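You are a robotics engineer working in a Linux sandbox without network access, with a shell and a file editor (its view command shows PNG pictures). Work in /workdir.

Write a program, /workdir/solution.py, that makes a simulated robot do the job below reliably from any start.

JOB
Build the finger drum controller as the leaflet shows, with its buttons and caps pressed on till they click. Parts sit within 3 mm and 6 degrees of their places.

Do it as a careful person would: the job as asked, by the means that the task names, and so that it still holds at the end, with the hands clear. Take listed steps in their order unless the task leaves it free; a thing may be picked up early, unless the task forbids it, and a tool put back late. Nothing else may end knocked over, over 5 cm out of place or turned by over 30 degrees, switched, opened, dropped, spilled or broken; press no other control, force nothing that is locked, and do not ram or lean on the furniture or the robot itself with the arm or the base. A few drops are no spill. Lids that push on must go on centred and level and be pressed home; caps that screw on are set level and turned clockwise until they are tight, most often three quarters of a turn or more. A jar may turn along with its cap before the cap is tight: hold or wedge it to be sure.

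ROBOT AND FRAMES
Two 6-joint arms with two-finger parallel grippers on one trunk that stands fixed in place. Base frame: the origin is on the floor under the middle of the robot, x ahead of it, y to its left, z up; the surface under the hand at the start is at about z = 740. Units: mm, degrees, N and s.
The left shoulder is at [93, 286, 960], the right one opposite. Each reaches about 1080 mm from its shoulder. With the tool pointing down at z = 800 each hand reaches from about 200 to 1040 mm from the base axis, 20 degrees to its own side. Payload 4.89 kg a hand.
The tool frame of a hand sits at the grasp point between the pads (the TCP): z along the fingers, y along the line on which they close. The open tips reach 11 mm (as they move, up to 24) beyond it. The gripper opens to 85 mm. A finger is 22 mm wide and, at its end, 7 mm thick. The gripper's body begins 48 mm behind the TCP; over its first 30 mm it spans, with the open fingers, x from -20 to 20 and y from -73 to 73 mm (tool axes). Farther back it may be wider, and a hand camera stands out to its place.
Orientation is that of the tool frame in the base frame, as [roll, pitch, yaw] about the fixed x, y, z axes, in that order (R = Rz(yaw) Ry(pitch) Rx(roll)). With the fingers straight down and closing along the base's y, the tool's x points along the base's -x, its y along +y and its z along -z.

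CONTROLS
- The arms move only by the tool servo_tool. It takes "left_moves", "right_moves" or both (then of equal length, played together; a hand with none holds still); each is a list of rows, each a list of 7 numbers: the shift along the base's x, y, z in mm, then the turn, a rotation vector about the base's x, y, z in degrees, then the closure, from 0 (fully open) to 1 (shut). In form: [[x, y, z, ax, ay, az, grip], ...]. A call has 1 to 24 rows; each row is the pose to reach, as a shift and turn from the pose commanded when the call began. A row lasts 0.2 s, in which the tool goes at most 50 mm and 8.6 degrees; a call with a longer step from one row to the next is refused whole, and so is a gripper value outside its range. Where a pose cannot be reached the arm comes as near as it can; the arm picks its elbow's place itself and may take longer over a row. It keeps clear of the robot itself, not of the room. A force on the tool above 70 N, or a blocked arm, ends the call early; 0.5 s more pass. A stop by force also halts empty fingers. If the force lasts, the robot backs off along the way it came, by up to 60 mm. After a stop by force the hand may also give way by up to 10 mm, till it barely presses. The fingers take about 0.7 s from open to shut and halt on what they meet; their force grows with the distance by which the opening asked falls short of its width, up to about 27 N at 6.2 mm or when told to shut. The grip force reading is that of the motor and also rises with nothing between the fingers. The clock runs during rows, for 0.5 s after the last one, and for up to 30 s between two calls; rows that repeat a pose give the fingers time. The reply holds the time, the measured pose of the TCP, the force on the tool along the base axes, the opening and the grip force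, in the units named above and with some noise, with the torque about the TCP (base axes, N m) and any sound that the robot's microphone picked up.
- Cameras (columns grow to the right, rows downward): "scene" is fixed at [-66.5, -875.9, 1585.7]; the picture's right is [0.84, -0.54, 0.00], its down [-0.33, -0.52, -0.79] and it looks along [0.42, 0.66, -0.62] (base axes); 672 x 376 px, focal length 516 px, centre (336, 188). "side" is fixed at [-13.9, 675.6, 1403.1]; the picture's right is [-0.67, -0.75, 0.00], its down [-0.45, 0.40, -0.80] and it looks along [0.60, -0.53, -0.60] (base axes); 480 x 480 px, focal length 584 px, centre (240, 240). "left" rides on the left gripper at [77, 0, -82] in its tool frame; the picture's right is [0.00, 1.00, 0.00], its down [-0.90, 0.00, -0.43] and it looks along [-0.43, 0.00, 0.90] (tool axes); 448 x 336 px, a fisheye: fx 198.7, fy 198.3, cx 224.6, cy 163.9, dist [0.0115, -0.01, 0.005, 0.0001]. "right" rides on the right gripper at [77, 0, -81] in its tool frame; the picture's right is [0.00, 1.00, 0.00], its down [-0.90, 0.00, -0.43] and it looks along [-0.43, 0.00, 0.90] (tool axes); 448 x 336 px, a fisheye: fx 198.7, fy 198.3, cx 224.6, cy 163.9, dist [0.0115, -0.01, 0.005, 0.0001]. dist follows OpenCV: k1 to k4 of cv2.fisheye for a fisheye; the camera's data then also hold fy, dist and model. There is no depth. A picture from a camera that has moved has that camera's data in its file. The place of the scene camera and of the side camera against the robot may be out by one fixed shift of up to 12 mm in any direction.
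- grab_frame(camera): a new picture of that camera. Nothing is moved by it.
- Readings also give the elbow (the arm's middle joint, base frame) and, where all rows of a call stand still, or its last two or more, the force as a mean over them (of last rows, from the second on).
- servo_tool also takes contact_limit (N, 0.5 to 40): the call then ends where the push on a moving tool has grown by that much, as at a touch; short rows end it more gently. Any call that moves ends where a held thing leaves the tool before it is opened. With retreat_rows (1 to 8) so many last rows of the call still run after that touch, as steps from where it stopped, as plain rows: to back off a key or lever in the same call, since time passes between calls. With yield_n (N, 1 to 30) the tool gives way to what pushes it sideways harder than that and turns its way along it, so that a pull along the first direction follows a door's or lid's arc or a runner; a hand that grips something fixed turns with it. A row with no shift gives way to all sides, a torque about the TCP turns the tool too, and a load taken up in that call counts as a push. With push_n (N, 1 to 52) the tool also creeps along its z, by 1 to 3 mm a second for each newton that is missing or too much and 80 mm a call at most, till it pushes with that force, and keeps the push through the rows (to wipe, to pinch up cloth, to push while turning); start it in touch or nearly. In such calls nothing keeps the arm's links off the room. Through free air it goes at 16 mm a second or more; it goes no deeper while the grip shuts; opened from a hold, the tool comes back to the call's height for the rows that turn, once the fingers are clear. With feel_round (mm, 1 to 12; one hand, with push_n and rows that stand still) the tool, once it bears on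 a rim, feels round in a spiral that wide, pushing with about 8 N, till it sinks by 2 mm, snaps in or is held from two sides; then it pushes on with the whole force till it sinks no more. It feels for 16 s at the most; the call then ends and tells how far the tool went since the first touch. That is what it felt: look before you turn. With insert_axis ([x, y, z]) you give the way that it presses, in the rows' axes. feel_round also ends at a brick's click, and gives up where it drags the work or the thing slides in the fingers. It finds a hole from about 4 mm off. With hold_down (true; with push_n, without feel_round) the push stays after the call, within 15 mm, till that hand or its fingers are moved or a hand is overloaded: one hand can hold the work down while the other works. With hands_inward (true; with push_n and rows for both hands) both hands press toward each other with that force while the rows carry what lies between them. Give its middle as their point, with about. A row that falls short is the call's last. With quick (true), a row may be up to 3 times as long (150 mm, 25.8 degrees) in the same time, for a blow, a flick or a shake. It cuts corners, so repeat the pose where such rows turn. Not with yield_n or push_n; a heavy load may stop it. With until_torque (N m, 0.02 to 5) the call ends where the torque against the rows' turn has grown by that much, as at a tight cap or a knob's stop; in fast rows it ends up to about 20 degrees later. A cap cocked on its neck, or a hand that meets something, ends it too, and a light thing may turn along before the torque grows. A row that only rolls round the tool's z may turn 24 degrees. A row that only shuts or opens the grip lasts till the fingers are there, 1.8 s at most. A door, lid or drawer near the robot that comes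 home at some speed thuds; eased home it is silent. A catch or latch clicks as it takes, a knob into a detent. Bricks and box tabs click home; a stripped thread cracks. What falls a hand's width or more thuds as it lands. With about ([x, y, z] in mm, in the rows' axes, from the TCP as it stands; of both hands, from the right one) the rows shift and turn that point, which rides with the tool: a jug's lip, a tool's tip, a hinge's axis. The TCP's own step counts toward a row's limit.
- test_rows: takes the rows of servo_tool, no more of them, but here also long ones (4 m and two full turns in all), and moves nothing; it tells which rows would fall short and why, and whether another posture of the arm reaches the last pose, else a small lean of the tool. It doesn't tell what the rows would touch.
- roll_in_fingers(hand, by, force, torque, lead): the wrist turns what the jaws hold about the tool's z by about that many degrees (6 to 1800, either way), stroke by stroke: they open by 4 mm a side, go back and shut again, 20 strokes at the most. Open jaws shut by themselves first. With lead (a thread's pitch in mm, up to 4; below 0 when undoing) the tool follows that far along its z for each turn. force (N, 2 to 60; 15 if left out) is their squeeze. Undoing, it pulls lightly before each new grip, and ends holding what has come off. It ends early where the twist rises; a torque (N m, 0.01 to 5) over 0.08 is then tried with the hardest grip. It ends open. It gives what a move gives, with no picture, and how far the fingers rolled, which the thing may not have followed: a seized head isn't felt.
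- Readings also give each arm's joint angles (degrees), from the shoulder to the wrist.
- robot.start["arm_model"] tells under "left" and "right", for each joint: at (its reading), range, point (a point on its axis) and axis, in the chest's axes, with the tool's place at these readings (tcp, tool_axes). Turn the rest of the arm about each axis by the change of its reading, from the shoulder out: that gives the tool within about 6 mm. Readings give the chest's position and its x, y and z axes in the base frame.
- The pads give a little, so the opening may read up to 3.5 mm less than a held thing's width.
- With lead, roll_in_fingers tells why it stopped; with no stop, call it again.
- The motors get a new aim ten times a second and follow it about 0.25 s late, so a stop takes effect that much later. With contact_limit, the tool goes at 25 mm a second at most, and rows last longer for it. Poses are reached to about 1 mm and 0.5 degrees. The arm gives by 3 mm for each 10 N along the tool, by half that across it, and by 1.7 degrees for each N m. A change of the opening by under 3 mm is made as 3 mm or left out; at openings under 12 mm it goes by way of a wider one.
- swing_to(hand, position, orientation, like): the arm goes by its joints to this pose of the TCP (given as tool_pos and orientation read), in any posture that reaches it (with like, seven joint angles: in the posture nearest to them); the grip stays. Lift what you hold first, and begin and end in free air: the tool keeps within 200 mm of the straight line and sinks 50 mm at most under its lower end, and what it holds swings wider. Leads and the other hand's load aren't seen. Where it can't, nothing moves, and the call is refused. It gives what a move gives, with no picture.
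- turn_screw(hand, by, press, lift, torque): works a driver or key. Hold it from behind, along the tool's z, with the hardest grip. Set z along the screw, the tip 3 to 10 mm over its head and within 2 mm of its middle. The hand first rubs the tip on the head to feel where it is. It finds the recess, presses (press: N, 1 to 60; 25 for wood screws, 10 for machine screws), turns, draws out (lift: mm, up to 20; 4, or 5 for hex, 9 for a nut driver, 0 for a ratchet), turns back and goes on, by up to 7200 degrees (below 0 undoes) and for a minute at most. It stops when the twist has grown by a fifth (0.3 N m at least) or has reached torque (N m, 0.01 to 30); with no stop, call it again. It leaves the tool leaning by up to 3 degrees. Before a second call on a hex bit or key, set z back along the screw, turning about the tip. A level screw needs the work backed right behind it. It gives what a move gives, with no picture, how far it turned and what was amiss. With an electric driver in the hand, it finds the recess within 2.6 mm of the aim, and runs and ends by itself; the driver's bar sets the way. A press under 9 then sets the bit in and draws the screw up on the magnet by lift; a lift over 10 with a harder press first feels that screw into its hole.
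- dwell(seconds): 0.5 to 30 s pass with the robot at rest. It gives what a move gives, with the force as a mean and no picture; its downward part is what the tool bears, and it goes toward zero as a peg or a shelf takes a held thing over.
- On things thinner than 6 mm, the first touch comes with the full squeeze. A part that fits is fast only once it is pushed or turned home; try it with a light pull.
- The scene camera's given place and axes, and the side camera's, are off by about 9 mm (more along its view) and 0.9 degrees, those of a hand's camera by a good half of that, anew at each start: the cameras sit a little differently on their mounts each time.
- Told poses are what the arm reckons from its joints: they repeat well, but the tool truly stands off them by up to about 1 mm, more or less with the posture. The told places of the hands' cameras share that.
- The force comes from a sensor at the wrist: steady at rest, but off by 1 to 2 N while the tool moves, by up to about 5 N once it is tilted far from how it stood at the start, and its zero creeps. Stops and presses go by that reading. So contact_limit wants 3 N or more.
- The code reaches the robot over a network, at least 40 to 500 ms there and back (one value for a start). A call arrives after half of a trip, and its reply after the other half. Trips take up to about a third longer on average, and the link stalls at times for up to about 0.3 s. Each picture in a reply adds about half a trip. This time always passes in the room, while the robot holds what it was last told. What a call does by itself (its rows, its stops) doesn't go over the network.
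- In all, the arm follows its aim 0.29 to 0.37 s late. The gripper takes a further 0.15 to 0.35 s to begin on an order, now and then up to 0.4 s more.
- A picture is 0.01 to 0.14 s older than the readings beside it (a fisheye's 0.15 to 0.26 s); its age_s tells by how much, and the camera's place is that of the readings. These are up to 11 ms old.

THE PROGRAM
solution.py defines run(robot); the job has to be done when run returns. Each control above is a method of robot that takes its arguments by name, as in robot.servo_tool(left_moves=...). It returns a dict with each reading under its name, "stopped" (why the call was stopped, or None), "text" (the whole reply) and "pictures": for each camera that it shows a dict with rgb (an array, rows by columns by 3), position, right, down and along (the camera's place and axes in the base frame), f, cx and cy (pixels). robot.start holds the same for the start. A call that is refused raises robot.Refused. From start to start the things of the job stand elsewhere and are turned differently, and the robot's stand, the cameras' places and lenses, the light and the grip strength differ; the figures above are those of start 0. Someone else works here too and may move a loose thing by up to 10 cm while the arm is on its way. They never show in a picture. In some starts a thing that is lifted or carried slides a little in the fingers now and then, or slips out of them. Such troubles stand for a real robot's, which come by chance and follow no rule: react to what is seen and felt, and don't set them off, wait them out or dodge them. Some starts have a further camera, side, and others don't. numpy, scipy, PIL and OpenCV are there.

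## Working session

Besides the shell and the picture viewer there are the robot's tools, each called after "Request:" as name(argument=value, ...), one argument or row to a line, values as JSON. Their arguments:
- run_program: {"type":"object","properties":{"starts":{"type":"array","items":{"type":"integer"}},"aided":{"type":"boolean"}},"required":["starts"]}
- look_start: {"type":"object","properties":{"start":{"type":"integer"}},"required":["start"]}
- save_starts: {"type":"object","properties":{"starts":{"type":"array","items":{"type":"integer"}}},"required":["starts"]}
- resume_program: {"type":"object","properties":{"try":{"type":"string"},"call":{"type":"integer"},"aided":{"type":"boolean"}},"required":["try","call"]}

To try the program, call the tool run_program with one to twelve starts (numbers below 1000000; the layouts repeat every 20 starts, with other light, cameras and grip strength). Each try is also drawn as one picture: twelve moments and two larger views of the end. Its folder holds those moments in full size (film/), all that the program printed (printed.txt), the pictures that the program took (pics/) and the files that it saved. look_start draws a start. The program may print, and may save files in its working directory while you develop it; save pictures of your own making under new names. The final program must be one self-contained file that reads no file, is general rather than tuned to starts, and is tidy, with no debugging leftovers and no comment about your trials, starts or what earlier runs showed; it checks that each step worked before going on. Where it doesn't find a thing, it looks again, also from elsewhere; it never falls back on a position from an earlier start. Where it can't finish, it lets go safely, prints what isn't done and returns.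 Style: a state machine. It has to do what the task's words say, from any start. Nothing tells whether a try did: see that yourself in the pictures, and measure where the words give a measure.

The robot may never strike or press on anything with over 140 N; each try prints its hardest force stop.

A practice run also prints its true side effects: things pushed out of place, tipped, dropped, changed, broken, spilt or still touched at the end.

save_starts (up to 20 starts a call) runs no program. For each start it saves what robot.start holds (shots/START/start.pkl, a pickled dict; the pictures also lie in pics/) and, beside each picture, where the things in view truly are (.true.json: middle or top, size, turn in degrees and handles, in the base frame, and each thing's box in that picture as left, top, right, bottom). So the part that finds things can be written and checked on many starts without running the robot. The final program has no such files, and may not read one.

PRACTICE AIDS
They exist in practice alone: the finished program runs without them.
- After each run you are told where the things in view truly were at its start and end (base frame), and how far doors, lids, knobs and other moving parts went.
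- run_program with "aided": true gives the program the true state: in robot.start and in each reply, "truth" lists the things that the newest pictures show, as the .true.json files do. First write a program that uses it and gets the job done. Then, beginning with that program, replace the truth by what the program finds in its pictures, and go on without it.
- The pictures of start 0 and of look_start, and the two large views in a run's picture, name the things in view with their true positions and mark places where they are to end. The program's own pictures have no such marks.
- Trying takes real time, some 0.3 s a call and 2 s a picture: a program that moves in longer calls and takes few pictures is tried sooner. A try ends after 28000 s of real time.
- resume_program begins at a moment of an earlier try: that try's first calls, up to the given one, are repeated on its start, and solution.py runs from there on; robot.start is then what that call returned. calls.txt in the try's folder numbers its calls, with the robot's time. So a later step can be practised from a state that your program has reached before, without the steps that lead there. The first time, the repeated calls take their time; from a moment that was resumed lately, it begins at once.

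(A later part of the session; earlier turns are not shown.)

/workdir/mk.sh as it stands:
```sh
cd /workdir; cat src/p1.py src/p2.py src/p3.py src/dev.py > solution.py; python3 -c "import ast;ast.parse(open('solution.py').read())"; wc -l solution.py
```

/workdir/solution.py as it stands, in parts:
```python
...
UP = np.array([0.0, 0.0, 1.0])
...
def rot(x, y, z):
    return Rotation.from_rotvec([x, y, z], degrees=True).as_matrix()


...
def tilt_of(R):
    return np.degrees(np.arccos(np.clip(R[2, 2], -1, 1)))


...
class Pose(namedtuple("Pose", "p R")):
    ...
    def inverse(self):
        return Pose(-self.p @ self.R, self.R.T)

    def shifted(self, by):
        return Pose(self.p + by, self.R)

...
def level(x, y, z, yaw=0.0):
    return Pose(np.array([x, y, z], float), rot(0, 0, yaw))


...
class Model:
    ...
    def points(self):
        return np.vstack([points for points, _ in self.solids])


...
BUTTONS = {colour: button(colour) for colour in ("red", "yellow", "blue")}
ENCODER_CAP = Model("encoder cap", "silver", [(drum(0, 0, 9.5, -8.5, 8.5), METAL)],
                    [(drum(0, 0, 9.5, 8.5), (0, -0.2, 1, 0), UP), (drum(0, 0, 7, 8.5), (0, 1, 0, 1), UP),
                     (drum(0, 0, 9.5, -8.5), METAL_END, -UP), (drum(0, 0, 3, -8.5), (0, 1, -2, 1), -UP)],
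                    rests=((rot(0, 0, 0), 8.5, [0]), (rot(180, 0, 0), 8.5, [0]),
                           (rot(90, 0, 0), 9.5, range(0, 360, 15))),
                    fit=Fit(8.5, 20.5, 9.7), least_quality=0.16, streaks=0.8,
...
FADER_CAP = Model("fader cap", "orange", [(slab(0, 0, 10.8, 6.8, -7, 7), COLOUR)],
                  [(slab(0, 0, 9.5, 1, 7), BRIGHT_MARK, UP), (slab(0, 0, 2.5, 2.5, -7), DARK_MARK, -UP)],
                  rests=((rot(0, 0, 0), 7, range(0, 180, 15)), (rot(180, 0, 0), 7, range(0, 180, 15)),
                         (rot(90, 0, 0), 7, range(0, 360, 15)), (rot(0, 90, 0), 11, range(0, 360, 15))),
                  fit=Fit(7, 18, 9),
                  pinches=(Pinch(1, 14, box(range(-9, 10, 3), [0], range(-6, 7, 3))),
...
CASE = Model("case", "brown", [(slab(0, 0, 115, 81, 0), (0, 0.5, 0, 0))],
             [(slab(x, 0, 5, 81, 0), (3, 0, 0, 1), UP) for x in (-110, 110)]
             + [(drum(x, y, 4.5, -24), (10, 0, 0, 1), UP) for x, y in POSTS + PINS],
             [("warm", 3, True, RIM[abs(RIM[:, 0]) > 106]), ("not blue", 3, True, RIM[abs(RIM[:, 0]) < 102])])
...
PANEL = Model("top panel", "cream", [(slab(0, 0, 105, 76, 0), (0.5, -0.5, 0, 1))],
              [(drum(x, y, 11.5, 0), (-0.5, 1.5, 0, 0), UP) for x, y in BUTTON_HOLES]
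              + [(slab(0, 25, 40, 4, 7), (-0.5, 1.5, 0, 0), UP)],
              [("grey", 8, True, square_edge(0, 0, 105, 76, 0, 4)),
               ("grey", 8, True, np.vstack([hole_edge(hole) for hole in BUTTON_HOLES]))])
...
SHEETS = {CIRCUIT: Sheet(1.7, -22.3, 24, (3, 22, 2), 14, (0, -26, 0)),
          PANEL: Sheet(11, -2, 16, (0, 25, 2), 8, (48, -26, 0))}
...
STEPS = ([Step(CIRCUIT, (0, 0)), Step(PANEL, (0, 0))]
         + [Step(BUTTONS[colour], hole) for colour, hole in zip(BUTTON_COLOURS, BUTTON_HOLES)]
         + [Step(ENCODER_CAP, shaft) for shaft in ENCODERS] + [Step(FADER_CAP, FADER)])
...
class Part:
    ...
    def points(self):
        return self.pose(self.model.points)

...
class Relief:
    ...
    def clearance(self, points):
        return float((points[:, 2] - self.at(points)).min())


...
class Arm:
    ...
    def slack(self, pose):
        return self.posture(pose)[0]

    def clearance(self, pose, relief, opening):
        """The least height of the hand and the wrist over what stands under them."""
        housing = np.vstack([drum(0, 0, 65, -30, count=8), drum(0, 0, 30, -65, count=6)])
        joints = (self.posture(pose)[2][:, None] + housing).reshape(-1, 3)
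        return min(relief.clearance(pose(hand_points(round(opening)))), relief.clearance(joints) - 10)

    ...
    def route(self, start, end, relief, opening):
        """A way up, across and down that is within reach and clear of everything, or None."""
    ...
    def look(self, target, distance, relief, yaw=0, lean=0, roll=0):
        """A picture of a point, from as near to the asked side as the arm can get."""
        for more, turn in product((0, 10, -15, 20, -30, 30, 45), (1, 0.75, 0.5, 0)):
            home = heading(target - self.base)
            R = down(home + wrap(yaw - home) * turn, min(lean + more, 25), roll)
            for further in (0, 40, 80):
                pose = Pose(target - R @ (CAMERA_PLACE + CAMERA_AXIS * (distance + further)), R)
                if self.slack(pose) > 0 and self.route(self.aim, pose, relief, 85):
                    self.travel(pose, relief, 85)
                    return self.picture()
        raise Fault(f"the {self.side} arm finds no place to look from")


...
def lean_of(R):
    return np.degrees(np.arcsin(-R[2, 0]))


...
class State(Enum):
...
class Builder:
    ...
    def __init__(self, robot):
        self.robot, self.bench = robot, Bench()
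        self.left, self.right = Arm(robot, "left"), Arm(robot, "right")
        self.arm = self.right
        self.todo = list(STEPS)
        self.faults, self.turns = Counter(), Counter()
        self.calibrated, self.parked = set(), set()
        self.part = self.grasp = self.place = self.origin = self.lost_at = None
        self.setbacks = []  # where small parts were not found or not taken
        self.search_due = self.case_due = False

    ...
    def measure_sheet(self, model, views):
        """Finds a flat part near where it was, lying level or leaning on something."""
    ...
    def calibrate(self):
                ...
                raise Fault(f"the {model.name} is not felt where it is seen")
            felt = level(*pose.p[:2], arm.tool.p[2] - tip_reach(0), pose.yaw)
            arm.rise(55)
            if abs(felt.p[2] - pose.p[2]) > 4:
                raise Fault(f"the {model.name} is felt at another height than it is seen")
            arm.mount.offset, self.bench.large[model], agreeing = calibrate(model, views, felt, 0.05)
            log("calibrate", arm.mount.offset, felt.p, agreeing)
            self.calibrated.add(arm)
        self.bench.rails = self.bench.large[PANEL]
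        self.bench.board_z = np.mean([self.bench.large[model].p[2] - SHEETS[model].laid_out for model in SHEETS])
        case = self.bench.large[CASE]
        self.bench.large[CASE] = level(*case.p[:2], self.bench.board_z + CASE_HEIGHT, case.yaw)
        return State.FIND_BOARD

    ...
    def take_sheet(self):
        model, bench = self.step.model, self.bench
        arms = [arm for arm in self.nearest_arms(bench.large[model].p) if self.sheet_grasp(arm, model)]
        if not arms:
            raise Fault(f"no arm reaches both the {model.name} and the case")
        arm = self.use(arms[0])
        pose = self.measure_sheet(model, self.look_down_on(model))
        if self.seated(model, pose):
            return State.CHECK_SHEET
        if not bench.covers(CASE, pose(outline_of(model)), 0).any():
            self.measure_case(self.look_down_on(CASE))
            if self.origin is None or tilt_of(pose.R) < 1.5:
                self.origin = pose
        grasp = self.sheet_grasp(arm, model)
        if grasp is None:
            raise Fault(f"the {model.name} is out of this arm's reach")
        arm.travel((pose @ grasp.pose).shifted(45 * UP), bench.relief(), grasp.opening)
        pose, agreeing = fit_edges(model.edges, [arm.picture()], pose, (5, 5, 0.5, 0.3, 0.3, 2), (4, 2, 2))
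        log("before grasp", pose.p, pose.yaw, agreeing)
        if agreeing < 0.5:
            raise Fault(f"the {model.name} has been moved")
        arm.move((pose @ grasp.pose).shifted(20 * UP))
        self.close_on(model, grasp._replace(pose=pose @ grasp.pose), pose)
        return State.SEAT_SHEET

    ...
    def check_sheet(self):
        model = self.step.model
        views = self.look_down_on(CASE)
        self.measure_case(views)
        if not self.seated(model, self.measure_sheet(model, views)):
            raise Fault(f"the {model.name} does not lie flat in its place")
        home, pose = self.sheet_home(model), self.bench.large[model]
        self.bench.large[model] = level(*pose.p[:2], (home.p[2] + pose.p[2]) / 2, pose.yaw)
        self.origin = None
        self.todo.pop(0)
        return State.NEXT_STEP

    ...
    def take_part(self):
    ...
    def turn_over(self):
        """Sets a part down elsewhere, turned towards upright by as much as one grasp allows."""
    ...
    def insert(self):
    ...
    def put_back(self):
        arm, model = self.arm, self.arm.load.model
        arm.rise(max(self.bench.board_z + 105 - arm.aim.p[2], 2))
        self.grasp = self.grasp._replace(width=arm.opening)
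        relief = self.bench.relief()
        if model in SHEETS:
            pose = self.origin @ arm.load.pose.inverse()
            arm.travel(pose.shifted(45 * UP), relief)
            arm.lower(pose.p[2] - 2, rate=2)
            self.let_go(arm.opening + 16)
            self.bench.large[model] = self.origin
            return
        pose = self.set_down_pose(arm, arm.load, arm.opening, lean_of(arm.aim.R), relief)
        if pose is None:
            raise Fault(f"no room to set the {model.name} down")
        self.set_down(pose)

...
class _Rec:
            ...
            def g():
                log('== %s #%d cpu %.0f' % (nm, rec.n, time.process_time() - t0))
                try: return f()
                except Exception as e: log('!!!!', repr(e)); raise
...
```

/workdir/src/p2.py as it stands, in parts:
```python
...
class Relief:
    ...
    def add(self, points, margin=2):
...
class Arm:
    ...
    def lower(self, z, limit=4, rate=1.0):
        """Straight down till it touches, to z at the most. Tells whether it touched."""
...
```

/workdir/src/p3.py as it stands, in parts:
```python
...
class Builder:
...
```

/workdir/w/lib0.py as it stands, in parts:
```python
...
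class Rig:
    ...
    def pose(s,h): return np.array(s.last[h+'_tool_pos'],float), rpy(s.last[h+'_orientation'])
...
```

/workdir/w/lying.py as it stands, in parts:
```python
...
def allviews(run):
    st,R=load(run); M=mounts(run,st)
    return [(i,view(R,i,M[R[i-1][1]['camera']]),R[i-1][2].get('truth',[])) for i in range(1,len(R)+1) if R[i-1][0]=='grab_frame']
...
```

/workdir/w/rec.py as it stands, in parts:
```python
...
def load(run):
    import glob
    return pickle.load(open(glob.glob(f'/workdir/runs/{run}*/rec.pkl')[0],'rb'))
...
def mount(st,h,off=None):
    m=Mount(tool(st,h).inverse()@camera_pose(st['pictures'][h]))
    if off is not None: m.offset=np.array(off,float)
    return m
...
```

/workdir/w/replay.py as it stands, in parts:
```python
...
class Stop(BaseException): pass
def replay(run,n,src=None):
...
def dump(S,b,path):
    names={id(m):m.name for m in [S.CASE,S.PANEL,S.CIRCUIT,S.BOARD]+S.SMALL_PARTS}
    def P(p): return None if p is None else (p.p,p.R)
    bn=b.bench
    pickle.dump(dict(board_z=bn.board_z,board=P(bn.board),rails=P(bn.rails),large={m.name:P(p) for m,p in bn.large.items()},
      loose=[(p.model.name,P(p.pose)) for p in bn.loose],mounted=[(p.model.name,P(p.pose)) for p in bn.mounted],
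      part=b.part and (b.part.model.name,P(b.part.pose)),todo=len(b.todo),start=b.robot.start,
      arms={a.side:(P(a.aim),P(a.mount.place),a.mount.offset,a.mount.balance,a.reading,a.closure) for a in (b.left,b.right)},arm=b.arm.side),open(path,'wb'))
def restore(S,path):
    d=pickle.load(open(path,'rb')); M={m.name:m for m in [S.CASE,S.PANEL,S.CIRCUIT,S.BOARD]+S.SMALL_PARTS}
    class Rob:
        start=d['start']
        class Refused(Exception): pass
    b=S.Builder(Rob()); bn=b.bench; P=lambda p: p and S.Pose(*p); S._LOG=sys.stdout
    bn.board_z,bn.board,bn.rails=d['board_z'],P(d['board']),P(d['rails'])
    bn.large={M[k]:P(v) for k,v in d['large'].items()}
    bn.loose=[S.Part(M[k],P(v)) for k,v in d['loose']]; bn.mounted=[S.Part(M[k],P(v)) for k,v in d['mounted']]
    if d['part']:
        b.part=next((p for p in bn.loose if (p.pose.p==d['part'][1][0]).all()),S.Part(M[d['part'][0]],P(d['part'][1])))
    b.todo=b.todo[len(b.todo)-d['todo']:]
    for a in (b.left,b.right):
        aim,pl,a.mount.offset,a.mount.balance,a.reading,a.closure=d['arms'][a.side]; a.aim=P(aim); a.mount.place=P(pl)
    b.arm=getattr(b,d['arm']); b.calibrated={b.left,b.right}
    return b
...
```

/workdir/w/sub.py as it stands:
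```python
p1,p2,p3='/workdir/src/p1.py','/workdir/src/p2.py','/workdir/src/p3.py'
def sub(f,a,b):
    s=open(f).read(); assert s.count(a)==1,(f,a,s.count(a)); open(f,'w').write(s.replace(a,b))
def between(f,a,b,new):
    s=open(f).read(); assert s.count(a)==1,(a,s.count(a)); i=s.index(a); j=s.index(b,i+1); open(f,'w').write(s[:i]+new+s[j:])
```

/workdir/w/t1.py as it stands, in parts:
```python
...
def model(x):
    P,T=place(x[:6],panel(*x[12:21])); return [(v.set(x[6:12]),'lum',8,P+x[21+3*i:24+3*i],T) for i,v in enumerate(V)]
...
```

```bash
cd /workdir; cat > w/e.py <<'E'
from sub import *
sub(p3,"""            if self.origin is None or tilt_of(pose.R) < 1.5:
                self.origin = pose
""","""            if tilt_of(pose.R) < 1.5:
                self.laid_out[model] = pose
""")
sub(p3,"        self.origin = None\n","")
sub(p3,"self.place = self.origin = self.lost_at = None\n","self.place = self.lost_at = None\n        self.laid_out = {}  # where each flat part last lay level, clear of the case\n")
sub(p3,"pose = self.origin @ arm.load","pose = self.laid_out[model] @ arm.load")
sub(p3,"self.bench.large[model] = self.origin","self.bench.large[model] = self.laid_out[model]")
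sub(p3,"        self.bench.rails = self.bench.large[PANEL]\n","        self.laid_out = {model: self.bench.large[model] for model in SHEETS}\n        self.bench.rails = self.bench.large[PANEL]\n")
sub(p2,"if self.slack(pose) > 0 and self.route(self.aim, pose, relief, 85):","if (self.slack(pose) > 0 and self.clearance(pose, relief, 85) > 8\n                        and self.route(self.aim, pose, relief, 85)):")
E
cd w; python3 e.py; cd ..; sh mk.sh; cat > w/tplan.py <<'E'
import sys,time; sys.path.insert(0,'/workdir'); sys.path.insert(0,'/workdir/w')
import solution as S
from solution import *
from replay import restore
b=restore(S,'/workdir/w/scans/'+sys.argv[1]+'.st'); bn=b.bench; bn.loose=[]
print('case',bn.large[CASE].p,bn.large[CASE].yaw,len(bn.mounted))
class Done(Exception): pass
def take(g):
    hold=g.pose.inverse()@b.part.pose; raise Done(f'{b.arm.side} w{g.width} o{g.opening} cost {g.cost:.0f} lean {lean_of(g.pose.R):.0f} hold {hold.p}')
b.take=take; b.use=lambda arm: setattr(b,'arm',arm)
S.log=lambda *a: print('     ',*[np.round(x) if not isinstance(x,str) else x for x in a],end=' ')
def go(tag,model,R,where,z):
    p=Part(model,Pose(np.r_[where[:2],0.],R)); p.pose=p.pose.shifted(UP*(z-p.points[:,2].min())); bn.loose=[p]; b.part=p; b.turns.clear()
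    b.todo=[s for s in STEPS if s.model is model][-1:]
    t=time.time(); print(tag,end=':')
    try:
        st=b.take_part() if p.upright else State.TURN_OVER
        b.turn_over()
    except (Done,Fault) as e: print(e,'%.1fs'%(time.time()-t))
free=bn.board([100,-100,0]); z=bn.board_z; C=bn.large[CASE]; P=bn.large[PANEL]; B=BUTTONS['yellow']
for y in (0,70,180):
    go(f'cap lying {y}',ENCODER_CAP,rot(0,0,y+90)@rot(90,0,0),free,z)
go('cap inv',ENCODER_CAP,rot(180,0,0),free,z)
go('cap up',ENCODER_CAP,rot(0,0,0),free,z)
go('but up',B,rot(0,0,0),free,z)
go('but inv',B,rot(180,0,0),free,z)
go('but lying',B,rot(0,0,-90)@rot(77,0,0),free,z)
go('fader up',FADER_CAP,rot(0,0,20),free,z)
go('fader inv',FADER_CAP,rot(180,0,0),free,z)
go('fader side',FADER_CAP,rot(0,0,-90)@rot(90,0,0),free,z)
go('fader end',FADER_CAP,rot(0,0,180)@rot(0,90,0),free,z)
go('fader lean',FADER_CAP,rot(30,0,0),free,z)
go('cap up at wall',ENCODER_CAP,rot(0,0,0),C([0,-91,0]),z)
go('cap lying at wall',ENCODER_CAP,C.R@rot(0,90,0),C([0,-91,0]),z)
go('but lying at wall',B,C.R@rot(0,77,0),C([0,-96,0]),z)
go('cap lying at board',ENCODER_CAP,bn.board.R@rot(0,90,0),bn.board([50,-165,0]),z-9)
go('cap lying amid buttons',ENCODER_CAP,C.R@rot(0,90,0),C([-48,-26,0]),P.p[2])
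go('cap lying between buttons',ENCODER_CAP,C.R@rot(0,90,0),C([-24,-26,0]),P.p[2])
go('cap up amid buttons',ENCODER_CAP,C.R,C([-48,-26,0]),P.p[2])
go('cap lying at handle',ENCODER_CAP,C.R@rot(0,90,0),C([0,39,0]),P.p[2])
go('cap lying at rim',ENCODER_CAP,C.R@rot(0,90,0),C([0,-70,0]),P.p[2])
go('cap behind case',ENCODER_CAP,C.R@rot(0,90,0),C([0,93,0]),z)
go('fader amid',FADER_CAP,C.R@rot(90,0,0),C([0,-26,0]),P.p[2])
E
python3 w/tplan.py 018_start38_315 2>&1 | cut -c1-200
```

```text
1726 solution.py
case [800.72  21.73 783.51] -90.64158582091675 8
cap lying 0:      turn over left 59.0 28.0 -62.0 [562.  40. 763.] -15.0 left w19 o33 cost 38 lean 28 hold [-4.    0.   23.11] 0.8s
cap lying 70:      turn over left 52.0 28.0 -62.0 [562.  40. 763.] -15.0 left w19 o33 cost 31 lean 28 hold [-4.    0.   23.11] 0.5s
cap lying 180:      turn over left 47.0 28.0 -62.0 [562.  40. 763.] -15.0 left w19 o33 cost 26 lean 28 hold [-4.    0.   23.11] 0.6s
cap inv:      turn over left 146.0 28.0 -62.0 [564.  39. 762.] -15.0 left w19 o33 cost 26 lean 28 hold [-2.   -0.   24.11] 3.4s
cap up:left w19 o33 cost 12 lean 8 hold [ 0.   -0.   21.11] 1.6s
but up:left w29 o43 cost 0 lean -0 hold [ 0.   -0.   23.51] 1.7s
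but inv:      turn over left 140.0 28.0 -62.0 [558.  41. 763.] -15.0 left w29 o43 cost 20 lean 28 hold [-0.58 -0.   17.15] 3.1s
but lying:      turn over left 17.0 28.0 -49.0 [652. 120. 780.] -15.0 left w29 o43 cost 1 lean 28 hold [-4.15  0.   21.62] 0.6s
fader up:left w22 o36 cost 13 lean -0 hold [ 0.    0.   19.08] 0.3s
fader inv:      turn over left 146.0 28.0 -62.0 [565.  39. 762.] -15.0 left w14 o28 cost 26 lean 28 hold [-0.    0.   25.16] 0.9s
fader side:      turn over left 54.0 28.0 -62.0 [564.  39. 763.] -15.0 left w22 o36 cost 33 lean 28 hold [-4.    0.   26.08] 0.9s
fader end:      turn over left 52.0 28.0 -62.0 [563.  39. 764.] -15.0 left w14 o28 cost 31 lean 28 hold [-6.    0.   25.16] 1.1s
fader lean:      turn over left 23.0 28.0 -2.0 [660.  24. 778.] -15.0 left w22 o36 cost 23 lean 28 hold [-0.   -0.   22.08] 0.7s
cap up at wall:left w19 o33 cost 20 lean 8 hold [-6.   -0.   21.11] 5.4s
cap lying at wall:      turn over left 218.0 0.0 0.0 [657.  30. 777.] -75.0 left w17 o31 cost 18 lean 0 hold [-6.   -0.   19.13] 1.5s
but lying at wall:      turn over left 201.0 0.0 0.0 [659.  24. 782.] -75.0 left w27 o41 cost 1 lean 0 hold [-0.    0.   19.03] 1.1s
cap lying at board:      turn over left 216.0 0.0 0.0 [658.  28. 777.] -75.0 left w17 o31 cost 16 lean 0 hold [-4.   -0.   19.13] 1.1s
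cap lying amid buttons:      turn over left 225.0 0.0 0.0 [659.  24. 786.] -75.0 left w17 o31 cost 25 lean 0 hold [-0.    0.   28.13] 1.2s
cap lying between buttons:      turn over left 225.0 0.0 0.0 [659.  24. 786.] -75.0 left w17 o31 cost 25 lean 0 hold [ 0.    0.   28.13] 1.2s
cap up amid buttons:left w19 o33 cost 28 lean 16 hold [ 6.    0.   26.11] 5.9s
cap lying at handle:no way to take the encoder cap 1.2s
cap lying at rim:      turn over left 225.0 0.0 0.0 [657.  32. 777.] -75.0 left w17 o31 cost 25 lean 0 hold [-8.   -0.   19.13] 1.3s
cap behind case:      turn over left 230.0 15.0 15.0 [660.  21. 778.] -75.0 left w17 o31 cost 25 lean 15 hold [ 8.    0.   18.13] 0.5s
fader amid:      turn over left 248.0 28.0 28.0 [652.  22. 782.] 15.0 left w14 o28 cost 39 lean 28 hold [ 6.   -0.   26.16] 1.6s
```

```bash
cd /workdir; cat > w/tsheet.py <<'E'
import sys,time; sys.path.insert(0,'/workdir'); sys.path.insert(0,'/workdir/w')
import solution as S, lying
from solution import *
from replay import restore
b=restore(S,'/workdir/w/scans/018_start30_111.st'); bn=b.bench
V=[(i,v,T) for i,v,T in lying.allviews('018_start30') if 111<i<118]
print([i for i,_,_ in V],[t for t in V[0][2] if 'panel' in t['name']])
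bn.large[PANEL]=level(662,110,bn.board_z+25,-90); t=time.time()
b.measure_sheet(PANEL,[v for _,v,_ in V[:2]]); print(time.time()-t)
E
python3 w/tsheet.py
```

```text
[114, 116] [{'name': 'cream top panel', 'centre': [640.0, 198.0, 790.0], 'size': [210.0, 152.0, 17.0], 'yaw': -92.0, 'tilt': 18, 'foot_top_z': [749.0, 830.0]}]
  measure top panel [639.21 196.41 783.61] -92.03 17.66 1.00
26.018863916397095
```

```bash
cd /workdir; cat > src/dev.py <<'E'


# ---- development only
import pickle, time, random
np.set_printoptions(suppress=True, linewidth=200, precision=2)
_REC = []
_DROP_SHEET, _DROP_PART = 0.4, 0.22
def log(*a):
    print(" ", *[("%.2f" % x if isinstance(x, (float, np.floating)) else x) for x in a], file=_LOG, flush=True)
class _Rec:
    def __init__(s, r):
        s.r = r; s.start = r.start; s.Refused = r.Refused; s.n = 0; s.state = None; s.done = set()
        s.rng = random.Random(int(r.start['pictures']['left']['rgb'].sum()))
    def raw(s, name, **kw):
        s.n += 1
        r = getattr(s.r, name)(**kw); _REC.append((name, kw, r))
        ex = [l[:160] for l in r['text'].split('\n') if not l.startswith(('left_', 'right_', 'chest', 't:', 'stops so', 'left joints', 'right joints')) and name != 'grab_frame']
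        if ex:
            h = 'left' if 'left_moves' in kw else 'right'
            log('   #%d' % s.n, r[h + '_tool_pos'], r[h + '_wrist_force'], r[h + '_opening'], *['TOUCH' if 'changed by as much' in l else l for l in ex])
        return r
    def __getattr__(s, name):
        def f(**kw):
            b = s.b; key = b.arm.side + '_moves'
            if b.arm.load and list(kw) == [key] and len(kw[key]) > 6 and s.state in ('INSERT', 'SEAT_SHEET') and len(b.todo) not in s.done:
                s.done.add(len(b.todo)); rows = kw[key]
                if s.rng.random() < (_DROP_SHEET if s.state == 'SEAT_SHEET' else _DROP_PART):
                    k = max(s.rng.randrange(len(rows) - 2), s.rng.randrange(len(rows) - 2)); g = 1 - (b.grasp.width + 8) / 85
                    rows = rows[:k] + [r[:6] + [g] for r in rows[k:k + 3]]
                    log('   INJECTED DROP at row', k, 'of', len(kw[key]))
                    s.raw(name, **{key: rows})
                    r = s.raw(name, **{key: [[0, 0, 0, 0, 0, 0, g], [0, 0, 10, 0, 0, 0, g], [0, 0, 20, 0, 0, 0, 1], [0, 0, 20, 0, 0, 0, 1], [0, 0, 20, 0, 0, 0, 1], [0, 0, 20, 0, 0, 0, 1]]})
                    _REC[-1] = (name, _REC[-1][1], dict(r, stopped='injected drop')); _REC[-2] = ('skip', *_REC[-2][1:])
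                    return _REC[-1][2]
            return s.raw(name, **kw)
        return f
def run(robot):
    global _LOG
    _LOG = open('log.txt', 'w')
    rec = _Rec(robot); b = rec.b = Builder(rec); t0 = time.process_time()
    for st in State:
        def wrapf(f, nm):
            def g():
                rec.state = nm
                if nm != 'NEXT_STEP': log('== %s #%d cpu %.0f' % (nm, rec.n, time.process_time() - t0))
                if nm in ('INSPECT', 'TURN_OVER', 'TAKE_PART', 'TAKE_SHEET', 'SEARCH'): _STATES[rec.n] = _dump(b)
                try: return f()
                except Exception as e: log('!!!!', repr(e)); raise
            return g
        if st is not State.END: setattr(b, st.name.lower(), wrapf(getattr(b, st.name.lower()), st.name))
    try: b.run()
    finally:
        pickle.dump((robot.start, _REC), open('rec.pkl', 'wb')); pickle.dump(_STATES, open('states.pkl', 'wb'))
_STATES = {}
def _dump(b):
    def P(p): return None if p is None else (p.p, p.R)
    bn = b.bench
    return dict(board_z=bn.board_z, board=P(bn.board), rails=P(bn.rails), large={m.name: P(p) for m, p in bn.large.items()},
      loose=[(p.model.name, P(p.pose)) for p in bn.loose], mounted=[(p.model.name, P(p.pose)) for p in bn.mounted],
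      part=b.part and (b.part.model.name, P(b.part.pose)), todo=len(b.todo),
      arms={a.side: (P(a.aim), P(a.mount.place), a.mount.offset, a.mount.balance, {k: v for k, v in a.reading.items() if k != 'pictures'}, a.closure) for a in (b.left, b.right)}, arm=b.arm.side)
E
cat > w/e.py <<'E'
from sub import *
sub('/workdir/w/replay.py',"""    d=pickle.load(open(path,'rb')); M=""","""    if isinstance(path,tuple):
        dd=glob.glob(f'/workdir/runs/{path[0]}*')[0]; d=pickle.load(open(dd+'/states.pkl','rb'))[path[1]]; d['start']=pickle.load(open(dd+'/rec.pkl','rb'))[0]
    else: d=pickle.load(open(path,'rb'))
    M=""")
E
cd w; python3 e.py; cd ..; sh mk.sh
```

```text
1753 solution.py
```

Request:
run_program(
  starts=[40,61,49,50,53,54,56,58,59,67,42,46],
  aided=true,
)

```text
start 40: the program ran to its end; ended at 1143 s after 398 calls; force stops 0; side effects: none; picture: runs/019_start40/film.png
truly, at the start (base frame, mm): controller case middle [638.0, 75.0, 766.0], turned -90.0 degrees; green circuit board middle [643.0, -187.0, 766.0], turned -90.0 degrees; cream top panel middle [638.0, 340.0, 765.0], turned -90.0 degrees; red arcade button middle [398.0, 211.0, 753.0], turned -78.0 degrees; yellow arcade button middle [481.0, 445.0, 762.0], turned -136.0 degrees; blue arcade button middle [485.0, 188.0, 762.0], turned 68.0 degrees; blue arcade button middle [440.0, 283.0, 762.0], turned -104.0 degrees; red arcade button middle [343.0, 383.0, 753.0], turned -106.0 degrees; yellow arcade button middle [479.0, 368.0, 762.0], turned -158.0 degrees; silver encoder cap middle [446.0, 19.0, 757.0], turned 40.0 degrees; silver encoder cap middle [499.0, -38.0, 757.0], turned 178.0 degrees; silver encoder cap middle [487.0, -186.0, 757.0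], turned 116.0 degrees; silver encoder cap middle [602.0, -332.0, 748.0], turned 87.0 degrees; orange fader cap middle [496.0, -330.0, 747.0], turned -115.0 degrees; grey project board middle [593.0, 75.0, 748.0], turned -90.0 degrees; teal band t-shirt middle [628.0, 669.0, 776.0], its own corners (two of the hem, then the upper outer ends) [[623.0, 748.0, 745.0], [631.0, 676.0, 745.0], [529.0, 619.0, 745.0], [704.0, 723.0, 745.0]], the middle of its top edge [605.0, 585.0, 749.0], 21% lying open
truly, at the end (base frame, mm): controller case middle [639.0, 75.0, 766.0], turned -91.0 degrees; green circuit board middle [639.0, 76.0, 776.0], turned -91.0 degrees; cream top panel middle [639.0, 76.0, 786.0], turned -91.0 degrees; red arcade button middle [637.0, 148.0, 780.0], turned -65.0 degrees; yellow arcade button middle [497.0, 76.0, 762.0], turned -152.0 degrees; blue arcade button middle [485.0, 188.0, 762.0], turned 68.0 degrees; blue arcade button middle [440.0, 283.0, 762.0], turned -104.0 degrees; red arcade button middle [343.0, 383.0, 753.0], turned -106.0 degrees; yellow arcade button middle [637.0, 97.0, 788.0], turned -140.0 degrees; silver encoder cap middle [446.0, 19.0, 757.0], turned 40.0 degrees; silver encoder cap middle [499.0, -38.0, 757.0], turned 178.0 degrees; silver encoder cap middle [487.0, -186.0, 757.0], turned 116.0 degrees; orange fader cap middle [496.0, -330.0, 747.0], turned -115.0 degrees; cooler speed button middle [618.0, -632.0, 760.0], slid to -0.0 (shut 0.0, open 1.0); cooler cool button middle [648.0, -600.0, 760.0], slid to -0.0 (shut 0.0, open 1.0); teal band t-shirt middle [628.0, 669.0, 776.0], its own corners (two of the hem, then the upper outer ends) [[623.0, 748.0, 745.0], [631.0, 676.0, 745.0], [529.0, 619.0, 745.0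], [704.0, 723.0, 745.0]], the middle of its top edge [605.0, 585.0, 749.0], 21% lying open
truly, parts that move: cooler power button slides from 0 (shut) to 1 (open) mm: -0 at the start, -0 to -0 on the way, -0 at the end; cooler speed button slides from 0 (shut) to 1 (open) mm: -0 at the start, -0 to -0 on the way, -0 at the end; cooler swing button slides from 0 (shut) to 1 (open) mm: -0 at the start, -0 to -0 on the way, -0 at the end; cooler cool button slides from 0 (shut) to 1 (open) mm: -0 at the start, -0 to -0 on the way, -0 at the end
SEAT_SHEET: the right arm's move ended early: injected drop
INSERT: the left arm's move ended early: injected drop
TURN_OVER: no way to take the yellow button
TURN_OVER: no way to take the yellow button
Not done: yellow button, blue button, blue button, red button, yellow button, encoder cap, encoder cap, encoder cap, encoder cap, fader cap

start 61: the program ran to its end; ended at 1059 s after 483 calls; force stops 0; side effects: none; picture: runs/019_start61/film.png
truly, at the start (base frame, mm): controller case middle [689.0, -16.0, 766.0], turned -104.0 degrees; green circuit board middle [707.0, -284.0, 766.0], turned -90.0 degrees; cream top panel middle [700.0, 243.0, 765.0], turned -90.0 degrees; red arcade button middle [551.0, 83.0, 762.0], turned -90.0 degrees; yellow arcade button middle [447.0, 314.0, 753.0], turned -81.0 degrees; blue arcade button middle [417.0, 225.0, 754.0], turned -136.0 degrees; blue arcade button middle [413.0, 37.0, 753.0], turned -52.0 degrees; red arcade button middle [419.0, 122.0, 754.0], turned -99.0 degrees; yellow arcade button middle [551.0, 143.0, 762.0], turned -90.0 degrees; silver encoder cap middle [404.0, -18.0, 748.0], turned -44.0 degrees; silver encoder cap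 middle [587.0, -182.0, 757.0], turned 1.0 degrees; silver encoder cap middle [417.0, -272.0, 748.0], turned 150.0 degrees; silver encoder cap middle [439.0, -231.0, 748.0], turned -2.0 degrees; orange fader cap middle [465.0, -431.0, 747.0], turned 143.0 degrees; grey project board middle [656.0, -22.0, 748.0], turned -90.0 degrees; teal band t-shirt middle [678.0, 569.0, 776.0], its own corners (two of the hem, then the upper outer ends) [[673.0, 648.0, 745.0], [681.0, 576.0, 745.0], [579.0, 519.0, 745.0], [754.0, 623.0, 745.0]], the middle of its top edge [654.0, 485.0, 749.0], 21% lying open
truly, at the end (base frame, mm): controller case middle [689.0, -16.0, 766.0], turned -104.0 degrees; green circuit board middle [690.0, -16.0, 776.0], turned -104.0 degrees; cream top panel middle [690.0, -16.0, 786.0], turned -104.0 degrees; red arcade button middle [705.0, 54.0, 780.0], turned -94.0 degrees; yellow arcade button middle [635.0, -28.0, 780.0], turned -105.0 degrees; blue arcade button middle [659.0, 66.0, 780.0], turned -5.0 degrees; blue arcade button middle [682.0, -39.0, 780.0], turned -35.0 degrees; red arcade button middle [647.0, 19.0, 780.0], turned 53.0 degrees; yellow arcade button middle [694.0, 7.0, 780.0], turned -91.0 degrees; silver encoder cap middle [746.0, -5.0, 792.0], turned -82.0 degrees; silver encoder cap middle [757.0, 41.0, 791.0], turned -20.0 degrees; silver encoder cap middle [723.0, -99.0, 791.0], turned 119.0 degrees; silver encoder cap middle [734.0, -52.0, 791.0], turned -44.0 degrees; orange fader cap middle [643.0, -79.0, 790.0], turned 76.0 degrees; teal band t-shirt middle [678.0, 569.0, 776.0], its own corners (two of the hem, then the upper outer ends) [[673.0, 648.0, 745.0], [681.0, 576.0, 745.0], [579.0, 519.0, 745.0], [754.0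, 623.0, 745.0]], the middle of its top edge [654.0, 485.0, 749.0], 21% lying open; shirt basket middle [668.0, 572.0, 785.0], turned 180.0 degrees
truly, parts that move: cooler cool button slides from 0 (shut) to 1 (open) mm: -0 at the start, -0 to -0 on the way, -0 at the end; cooler swing button slides from 0 (shut) to 1 (open) mm: -0 at the start, -0 to -0 on the way, -0 at the end; cooler speed button slides from 0 (shut) to 1 (open) mm: -0 at the start, -0 to -0 on the way, -0 at the end; seventh cooler louvre turns from 0 (shut) to 35 (open) degrees: 0 at the start, 0 to 0 on the way, 0 at the end
INSERT: the right arm's move ended early: injected drop
The controller is built.

start 49: the program ran to its end; ended at 1022 s after 416 calls; force stops 0; side effects: none; picture: runs/019_start49/film.png
truly, at the start (base frame, mm): controller case middle [698.0, 168.0, 766.0], turned -90.0 degrees; green circuit board middle [704.0, -94.0, 766.0], turned -90.0 degrees; cream top panel middle [697.0, 433.0, 765.0], turned -90.0 degrees; red arcade button middle [409.0, 249.0, 753.0], turned -110.0 degrees; yellow arcade button middle [415.0, 514.0, 753.0], turned -101.0 degrees; blue arcade button middle [504.0, 461.0, 762.0], turned -24.0 degrees; blue arcade button middle [473.0, 261.0, 753.0], turned -52.0 degrees; red arcade button middle [552.0, 339.0, 762.0], turned 170.0 degrees; yellow arcade button middle [425.0, 414.0, 753.0], turned -163.0 degrees; silver encoder cap middle [534.0, 120.0, 757.0], turned 74.0 degrees; silver encoder cap middle [467.0, 18.0, 748.0], turned 11.0 degrees; silver encoder cap middle [544.0, -95.0, 757.0], turned -10.0 degrees; silver encoder cap middle [550.0, -239.0, 749.0], turned -1.0 degrees; orange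 fader cap middle [506.0, -204.0, 756.0], turned 65.0 degrees; teal band t-shirt middle [678.0, 769.0, 776.0], its own corners (two of the hem, then the upper outer ends) [[673.0, 848.0, 745.0], [681.0, 776.0, 745.0], [579.0, 719.0, 745.0], [755.0, 823.0, 745.0]], the middle of its top edge [655.0, 685.0, 749.0], 21% lying open; grey project board middle [653.0, 168.0, 748.0], turned -90.0 degrees
truly, at the end (base frame, mm): controller case middle [698.0, 168.0, 766.0], turned -90.0 degrees; green circuit board middle [698.0, 169.0, 776.0], turned -90.0 degrees; cream top panel middle [699.0, 168.0, 786.0], turned -90.0 degrees; red arcade button middle [648.0, 191.0, 780.0], turned -92.0 degrees; yellow arcade button middle [696.0, 192.0, 780.0], turned -98.0 degrees; blue arcade button middle [648.0, 239.0, 780.0], turned -27.0 degrees; blue arcade button middle [697.0, 144.0, 780.0], turned -37.0 degrees; red arcade button middle [696.0, 240.0, 780.0], turned 168.0 degrees; yellow arcade button middle [649.0, 143.0, 780.0], turned -74.0 degrees; silver encoder cap middle [606.0, 201.0, 758.0], turned 91.0 degrees; silver encoder cap middle [467.0, 18.0, 748.0], turned 11.0 degrees; silver encoder cap middle [544.0, -95.0, 757.0], turned -10.0 degrees; silver encoder cap middle [550.0, -239.0, 749.0], turned -1.0 degrees; orange fader cap middle [506.0, -204.0, 756.0], turned 65.0 degrees; cooler power button middle [639.0, -563.0, 760.0], slid to -0.0 (shut 0.0, open 1.0); cooler speed button middle [668.0, -532.0, 760.0], slid to -0.0 (shut 0.0, open 1.0)
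truly, parts that move: cooler power button slides from 0 (shut) to 1 (open) mm: -0 at the start, -0 to -0 on the way, -0 at the end; cooler speed button slides from 0 (shut) to 1 (open) mm: -0 at the start, -0 to -0 on the way, -0 at the end; cooler swing button slides from 0 (shut) to 1 (open) mm: -0 at the start, -0 to -0 on the way, -0 at the end; cooler cool button slides from 0 (shut) to 1 (open) mm: -0 at the start, -0 to -0 on the way, -0 at the end
INSERT: the left arm's move ended early: injected drop
TURN_OVER: the left arm's move ended early: stopped in row 9 (left hand): the held thing left the tool; the commanded pose is now the measured one
INSPECT: the encoder cap is no longer where it was
INSPECT: the encoder cap is no longer where it was
INSPECT: the encoder cap is no longer where it was
INSPECT: the encoder cap is no longer where it was
INSERT: the left arm's move ended early: injected drop
INSPECT: the encoder cap is no longer where it was
Not done: encoder cap, encoder cap, encoder cap, encoder cap, fader cap

start 50: the program ran to its end; ended at 2190 s after 806 calls; force stops 0; side effects: none; picture: runs/019_start50/film.png
truly, at the start (base frame, mm): controller case middle [638.0, 75.0, 766.0], turned -90.0 degrees; green circuit board middle [643.0, -187.0, 766.0], turned -90.0 degrees; cream top panel middle [638.0, 340.0, 765.0], turned -90.0 degrees; red arcade button middle [385.0, 141.0, 753.0], turned -125.0 degrees; yellow arcade button middle [496.0, 512.0, 753.0], turned -16.0 degrees; blue arcade button middle [352.0, 204.0, 753.0], turned -80.0 degrees; blue arcade button middle [481.0, 248.0, 762.0], turned -140.0 degrees; red arcade button middle [375.0, 379.0, 753.0], turned 1.0 degrees; yellow arcade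 button middle [413.0, 299.0, 754.0], turned 105.0 degrees; silver encoder cap middle [399.0, 78.0, 748.0], turned 160.0 degrees; silver encoder cap middle [413.0, -87.0, 748.0], turned -113.0 degrees; silver encoder cap middle [380.0, -193.0, 748.0], turned -129.0 degrees; silver encoder cap middle [458.0, -158.0, 757.0], turned -27.0 degrees; orange fader cap middle [393.0, -253.0, 747.0], turned -81.0 degrees; controller leaflet middle [866.0, 100.0, 873.0], turned -89.0 degrees; grey project board middle [593.0, 75.0, 748.0], turned -90.0 degrees
truly, at the end (base frame, mm): controller case middle [638.0, 75.0, 766.0], turned -90.0 degrees; green circuit board middle [639.0, 75.0, 776.0], turned -90.0 degrees; cream top panel middle [638.0, 75.0, 786.0], turned -90.0 degrees; red arcade button middle [588.0, 99.0, 780.0], turned -129.0 degrees; yellow arcade button middle [588.0, 51.0, 780.0], turned -125.0 degrees; blue arcade button middle [588.0, 147.0, 780.0], turned -66.0 degrees; blue arcade button middle [636.0, 51.0, 780.0], turned -124.0 degrees; red arcade button middle [636.0, 147.0, 780.0], turned 17.0 degrees; yellow arcade button middle [636.0, 99.0, 780.0], turned 113.0 degrees; silver encoder cap middle [691.0, 147.0, 791.0], turned -168.0 degrees; silver encoder cap middle [691.0, 99.0, 791.0], turned -83.0 degrees; silver encoder cap middle [691.0, 51.0, 792.0], turned -140.0 degrees; silver encoder cap middle [686.0, 16.0, 790.0], turned 94.0 degrees; orange fader cap middle [393.0, -253.0, 747.0], turned -81.0 degrees; cooler speed button middle [618.0, -632.0, 760.0], slid to -0.0 (shut 0.0, open 1.0); cooler cool button middle [648.0, -600.0, 760.0], slid to -0.0 (shut 0.0, open 1.0)
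truly, parts that move: cooler power button slides from 0 (shut) to 1 (open) mm: -0 at the start, -0 to -0 on the way, -0 at the end; cooler speed button slides from 0 (shut) to 1 (open) mm: -0 at the start, -0 to -0 on the way, -0 at the end; cooler swing button slides from 0 (shut) to 1 (open) mm: -0 at the start, -0 to -0 on the way, -0 at the end; cooler cool button slides from 0 (shut) to 1 (open) mm: -0 at the start, -0 to -0 on the way, -0 at the end
CALIBRATE: the pictures of the circuit board do not agree
SEAT_SHEET: the right arm's move ended early: injected drop
SEAT_SHEET: the left arm's move ended early: injected drop
INSERT: the left arm's move ended early: injected drop
INSPECT: the encoder cap is no longer where it was
INSPECT: the encoder cap is no longer where it was
INSPECT: the encoder cap is no longer where it was
INSERT: the right arm's move ended early: injected drop
INSPECT: the encoder cap is no longer where it was
INSPECT: the encoder cap is no longer where it was
INSPECT: the encoder cap is no longer where it was
INSPECT: the encoder cap is no longer where it was
INSPECT: the encoder cap is no longer where it was
INSPECT: the encoder cap is no longer where it was
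INSPECT: the encoder cap is no longer where it was
INSPECT: the encoder cap is no longer where it was
INSPECT: the encoder cap is no longer where it was
INSPECT: the encoder cap is no longer where it was
Not done: encoder cap, fader cap

start 53: the program ran to its end; ended at 1340 s after 585 calls; force stops 0; side effects: none; picture: runs/019_start53/film.png
truly, at the start (base frame, mm): controller case middle [738.0, 75.0, 766.0], turned -90.0 degrees; green circuit board middle [743.0, -187.0, 766.0], turned -90.0 degrees; cream top panel middle [738.0, 340.0, 765.0], turned -90.0 degrees; red arcade button middle [483.0, 169.0, 753.0], turned -157.0 degrees; yellow arcade button middle [551.0, 446.0, 762.0], turned -17.0 degrees; blue arcade button middle [606.0, 121.0, 762.0], turned -155.0 degrees; blue arcade button middle [620.0, 186.0, 762.0], turned 45.0 degrees; red arcade button middle [485.0, 228.0, 753.0], turned 79.0 degrees; yellow arcade button middle [430.0, 293.0, 753.0], turned -7.0 degrees; silver encoder cap middle [480.0, -10.0, 748.0], turned 54.0 degrees; silver encoder cap middle [641.0, -73.0, 757.0], turned 22.0 degrees; silver encoder cap middle [475.0, -122.0, 748.0], turned -102.0 degrees; silver encoder cap middle [479.0, -190.0, 748.0], turned 3.0 degrees; orange fader cap middle [517.0, -273.0, 751.0], turned 26.0 degrees; grey project board middle [693.0, 75.0, 748.0], turned -90.0 degrees; controller leaflet middle [974.0, 88.0, 873.0], turned -89.0 degrees
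truly, at the end (base frame, mm): controller case middle [738.0, 75.0, 766.0], turned -90.0 degrees; green circuit board middle [739.0, 76.0, 776.0], turned -90.0 degrees; cream top panel middle [739.0, 76.0, 786.0], turned -90.0 degrees; red arcade button middle [737.0, 148.0, 780.0], turned -138.0 degrees; yellow arcade button middle [689.0, 52.0, 780.0], turned -12.0 degrees; blue arcade button middle [737.0, 52.0, 780.0], turned -149.0 degrees; blue arcade button middle [689.0, 148.0, 780.0], turned 57.0 degrees; red arcade button middle [689.0, 100.0, 780.0], turned 30.0 degrees; yellow arcade button middle [737.0, 100.0, 780.0], turned 11.0 degrees; silver encoder cap middle [791.0, 100.0, 791.0], turned 76.0 degrees; silver encoder cap middle [791.0, 148.0, 791.0], turned -15.0 degrees; silver encoder cap middle [791.0, 52.0, 792.0], turned -110.0 degrees; silver encoder cap middle [791.0, 3.0, 792.0], turned -10.0 degrees; orange fader cap middle [709.0, 4.0, 790.0], turned -89.0 degrees; cooler power button middle [689.0, -663.0, 760.0], slid to -0.0 (shut 0.0, open 1.0); cooler speed button middle [718.0, -632.0, 760.0], slid to -0.0 (shut 0.0, open 1.0)
truly, parts that move: cooler power button slides from 0 (shut) to 1 (open) mm: -0 at the start, -0 to -0 on the way, -0 at the end; cooler speed button slides from 0 (shut) to 1 (open) mm: -0 at the start, -0 to -0 on the way, -0 at the end; cooler swing button slides from 0 (shut) to 1 (open) mm: -0 at the start, -0 to -0 on the way, -0 at the end; seventh cooler louvre turns from 0 (shut) to 35 (open) degrees: 0 at the start, 0 to 0 on the way, 0 at the end; cooler cool button slides from 0 (shut) to 1 (open) mm: -0 at the start, -0 to -0 on the way, -0 at the end
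TAKE_SHEET: the circuit board has been moved
SEAT_SHEET: the right arm's move ended early: injected drop
INSERT: the left arm's move ended early: injected drop
INSPECT: the encoder cap is no longer where it was
INSPECT: the encoder cap is no longer where it was
INSERT: the left arm's move ended early: injected drop
INSPECT: the encoder cap is no longer where it was
INSERT: the right arm's move ended early: stopped in row 10 (right hand): the held thing left the tool; the commanded pose is now the measured one
The controller is built.

start 54: the program ran to its end; ended at 1010 s after 429 calls; force stops 0; side effects: none; picture: runs/019_start54/film.png
truly, at the start (base frame, mm): controller case middle [638.0, 25.0, 766.0], turned -90.0 degrees; green circuit board middle [643.0, -237.0, 766.0], turned -90.0 degrees; cream top panel middle [638.0, 290.0, 765.0], turned -90.0 degrees; red arcade button middle [338.0, 158.0, 753.0], turned -133.0 degrees; yellow arcade button middle [410.0, 398.0, 753.0], turned -169.0 degrees; blue arcade button middle [507.0, 141.0, 762.0], turned -25.0 degrees; blue arcade button middle [493.0, 8.0, 762.0], turned 44.0 degrees; red arcade button middle [364.0, 255.0, 753.0], turned 144.0 degrees; yellow arcade button middle [383.0, 116.0, 753.0], turned 165.0 degrees; silver encoder cap middle [452.0, -118.0, 757.0], turned 91.0 degrees; silver encoder cap middle [387.0, -165.0, 748.0], turned -92.0 degrees; silver encoder cap middle [492.0, -227.0, 757.0], turned 119.0 degrees; silver encoder cap middle [378.0, -222.0, 748.0], turned -11.0 degrees; orange fader cap middle [452.0, -300.0, 756.0], turned 51.0 degrees; controller leaflet middle [868.0, -98.0, 873.0], turned -90.0 degrees; grey project board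 middle [593.0, 25.0, 748.0], turned -90.0 degrees
truly, at the end (base frame, mm): controller case middle [638.0, 25.0, 766.0], turned -90.0 degrees; green circuit board middle [638.0, 25.0, 776.0], turned -90.0 degrees; cream top panel middle [638.0, 25.0, 786.0], turned -90.0 degrees; red arcade button middle [636.0, 97.0, 780.0], turned -118.0 degrees; yellow arcade button middle [636.0, 49.0, 780.0], turned -176.0 degrees; blue arcade button middle [588.0, 97.0, 780.0], turned -13.0 degrees; blue arcade button middle [636.0, 1.0, 780.0], turned 50.0 degrees; red arcade button middle [588.0, 49.0, 780.0], turned 151.0 degrees; yellow arcade button middle [588.0, 1.0, 780.0], turned 18.0 degrees; silver encoder cap middle [691.0, 96.0, 791.0], turned 73.0 degrees; silver encoder cap middle [690.0, 0.0, 791.0], turned -101.0 degrees; silver encoder cap middle [690.0, 48.0, 791.0], turned 105.0 degrees; silver encoder cap middle [690.0, -48.0, 791.0], turned -24.0 degrees; orange fader cap middle [608.0, -47.0, 789.0], turned 91.0 degrees; teal band t-shirt middle [628.0, 619.0, 776.0], its own corners (two of the hem, then the upper outer ends) [[623.0, 698.0, 745.0], [631.0, 626.0, 745.0], [529.0, 569.0, 745.0], [704.0, 673.0, 745.0]], the middle of its top edge [604.0, 535.0, 749.0], 21% lying open; shirt basket middle [618.0, 622.0, 785.0], turned 180.0 degrees
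truly, parts that move: cooler speed button slides from 0 (shut) to 1 (open) mm: -0 at the start, -0 to -0 on the way, -0 at the end; cooler power button slides from 0 (shut) to 1 (open) mm: -0 at the start, -0 to -0 on the way, -0 at the end; cooler swing button slides from 0 (shut) to 1 (open) mm: -0 at the start, -0 to -0 on the way, -0 at the end; cooler cool button slides from 0 (shut) to 1 (open) mm: -0 at the start, -0 to -0 on the way, -0 at the end
SEAT_SHEET: the right arm's move ended early: injected drop
The controller is built.

start 56: the program ran to its end; ended at 1521 s after 621 calls; force stops 0; side effects: none; picture: runs/019_start56/film.png
truly, at the start (base frame, mm): controller case middle [646.0, 96.0, 766.0], turned -90.0 degrees; green circuit board middle [650.0, -166.0, 766.0], turned -90.0 degrees; cream top panel middle [647.0, 361.0, 765.0], turned -90.0 degrees; red arcade button middle [367.0, 184.0, 753.0], turned 160.0 degrees; yellow arcade button middle [394.0, 449.0, 753.0], turned 95.0 degrees; blue arcade button middle [418.0, 126.0, 753.0], turned 138.0 degrees; blue arcade button middle [500.0, 287.0, 762.0], turned -97.0 degrees; red arcade button middle [515.0, 185.0, 762.0], turned 157.0 degrees; yellow arcade button middle [395.0, 284.0, 753.0], turned 104.0 degrees; silver encoder cap middle [474.0, 34.0, 757.0], turned 57.0 degrees; silver encoder cap middle [456.0, -73.0, 757.0], turned 8.0 degrees; silver encoder cap middle [452.0, -158.0, 757.0], turned 139.0 degrees; silver encoder cap middle [388.0, -149.0, 748.0], turned -140.0 degrees; orange fader cap middle [415.0, -226.0, 747.0], turned 90.0 degrees; grey project board middle [601.0, 96.0, 748.0], turned -90.0 degrees; controller leaflet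 middle [886.0, 66.0, 873.0], turned -89.0 degrees
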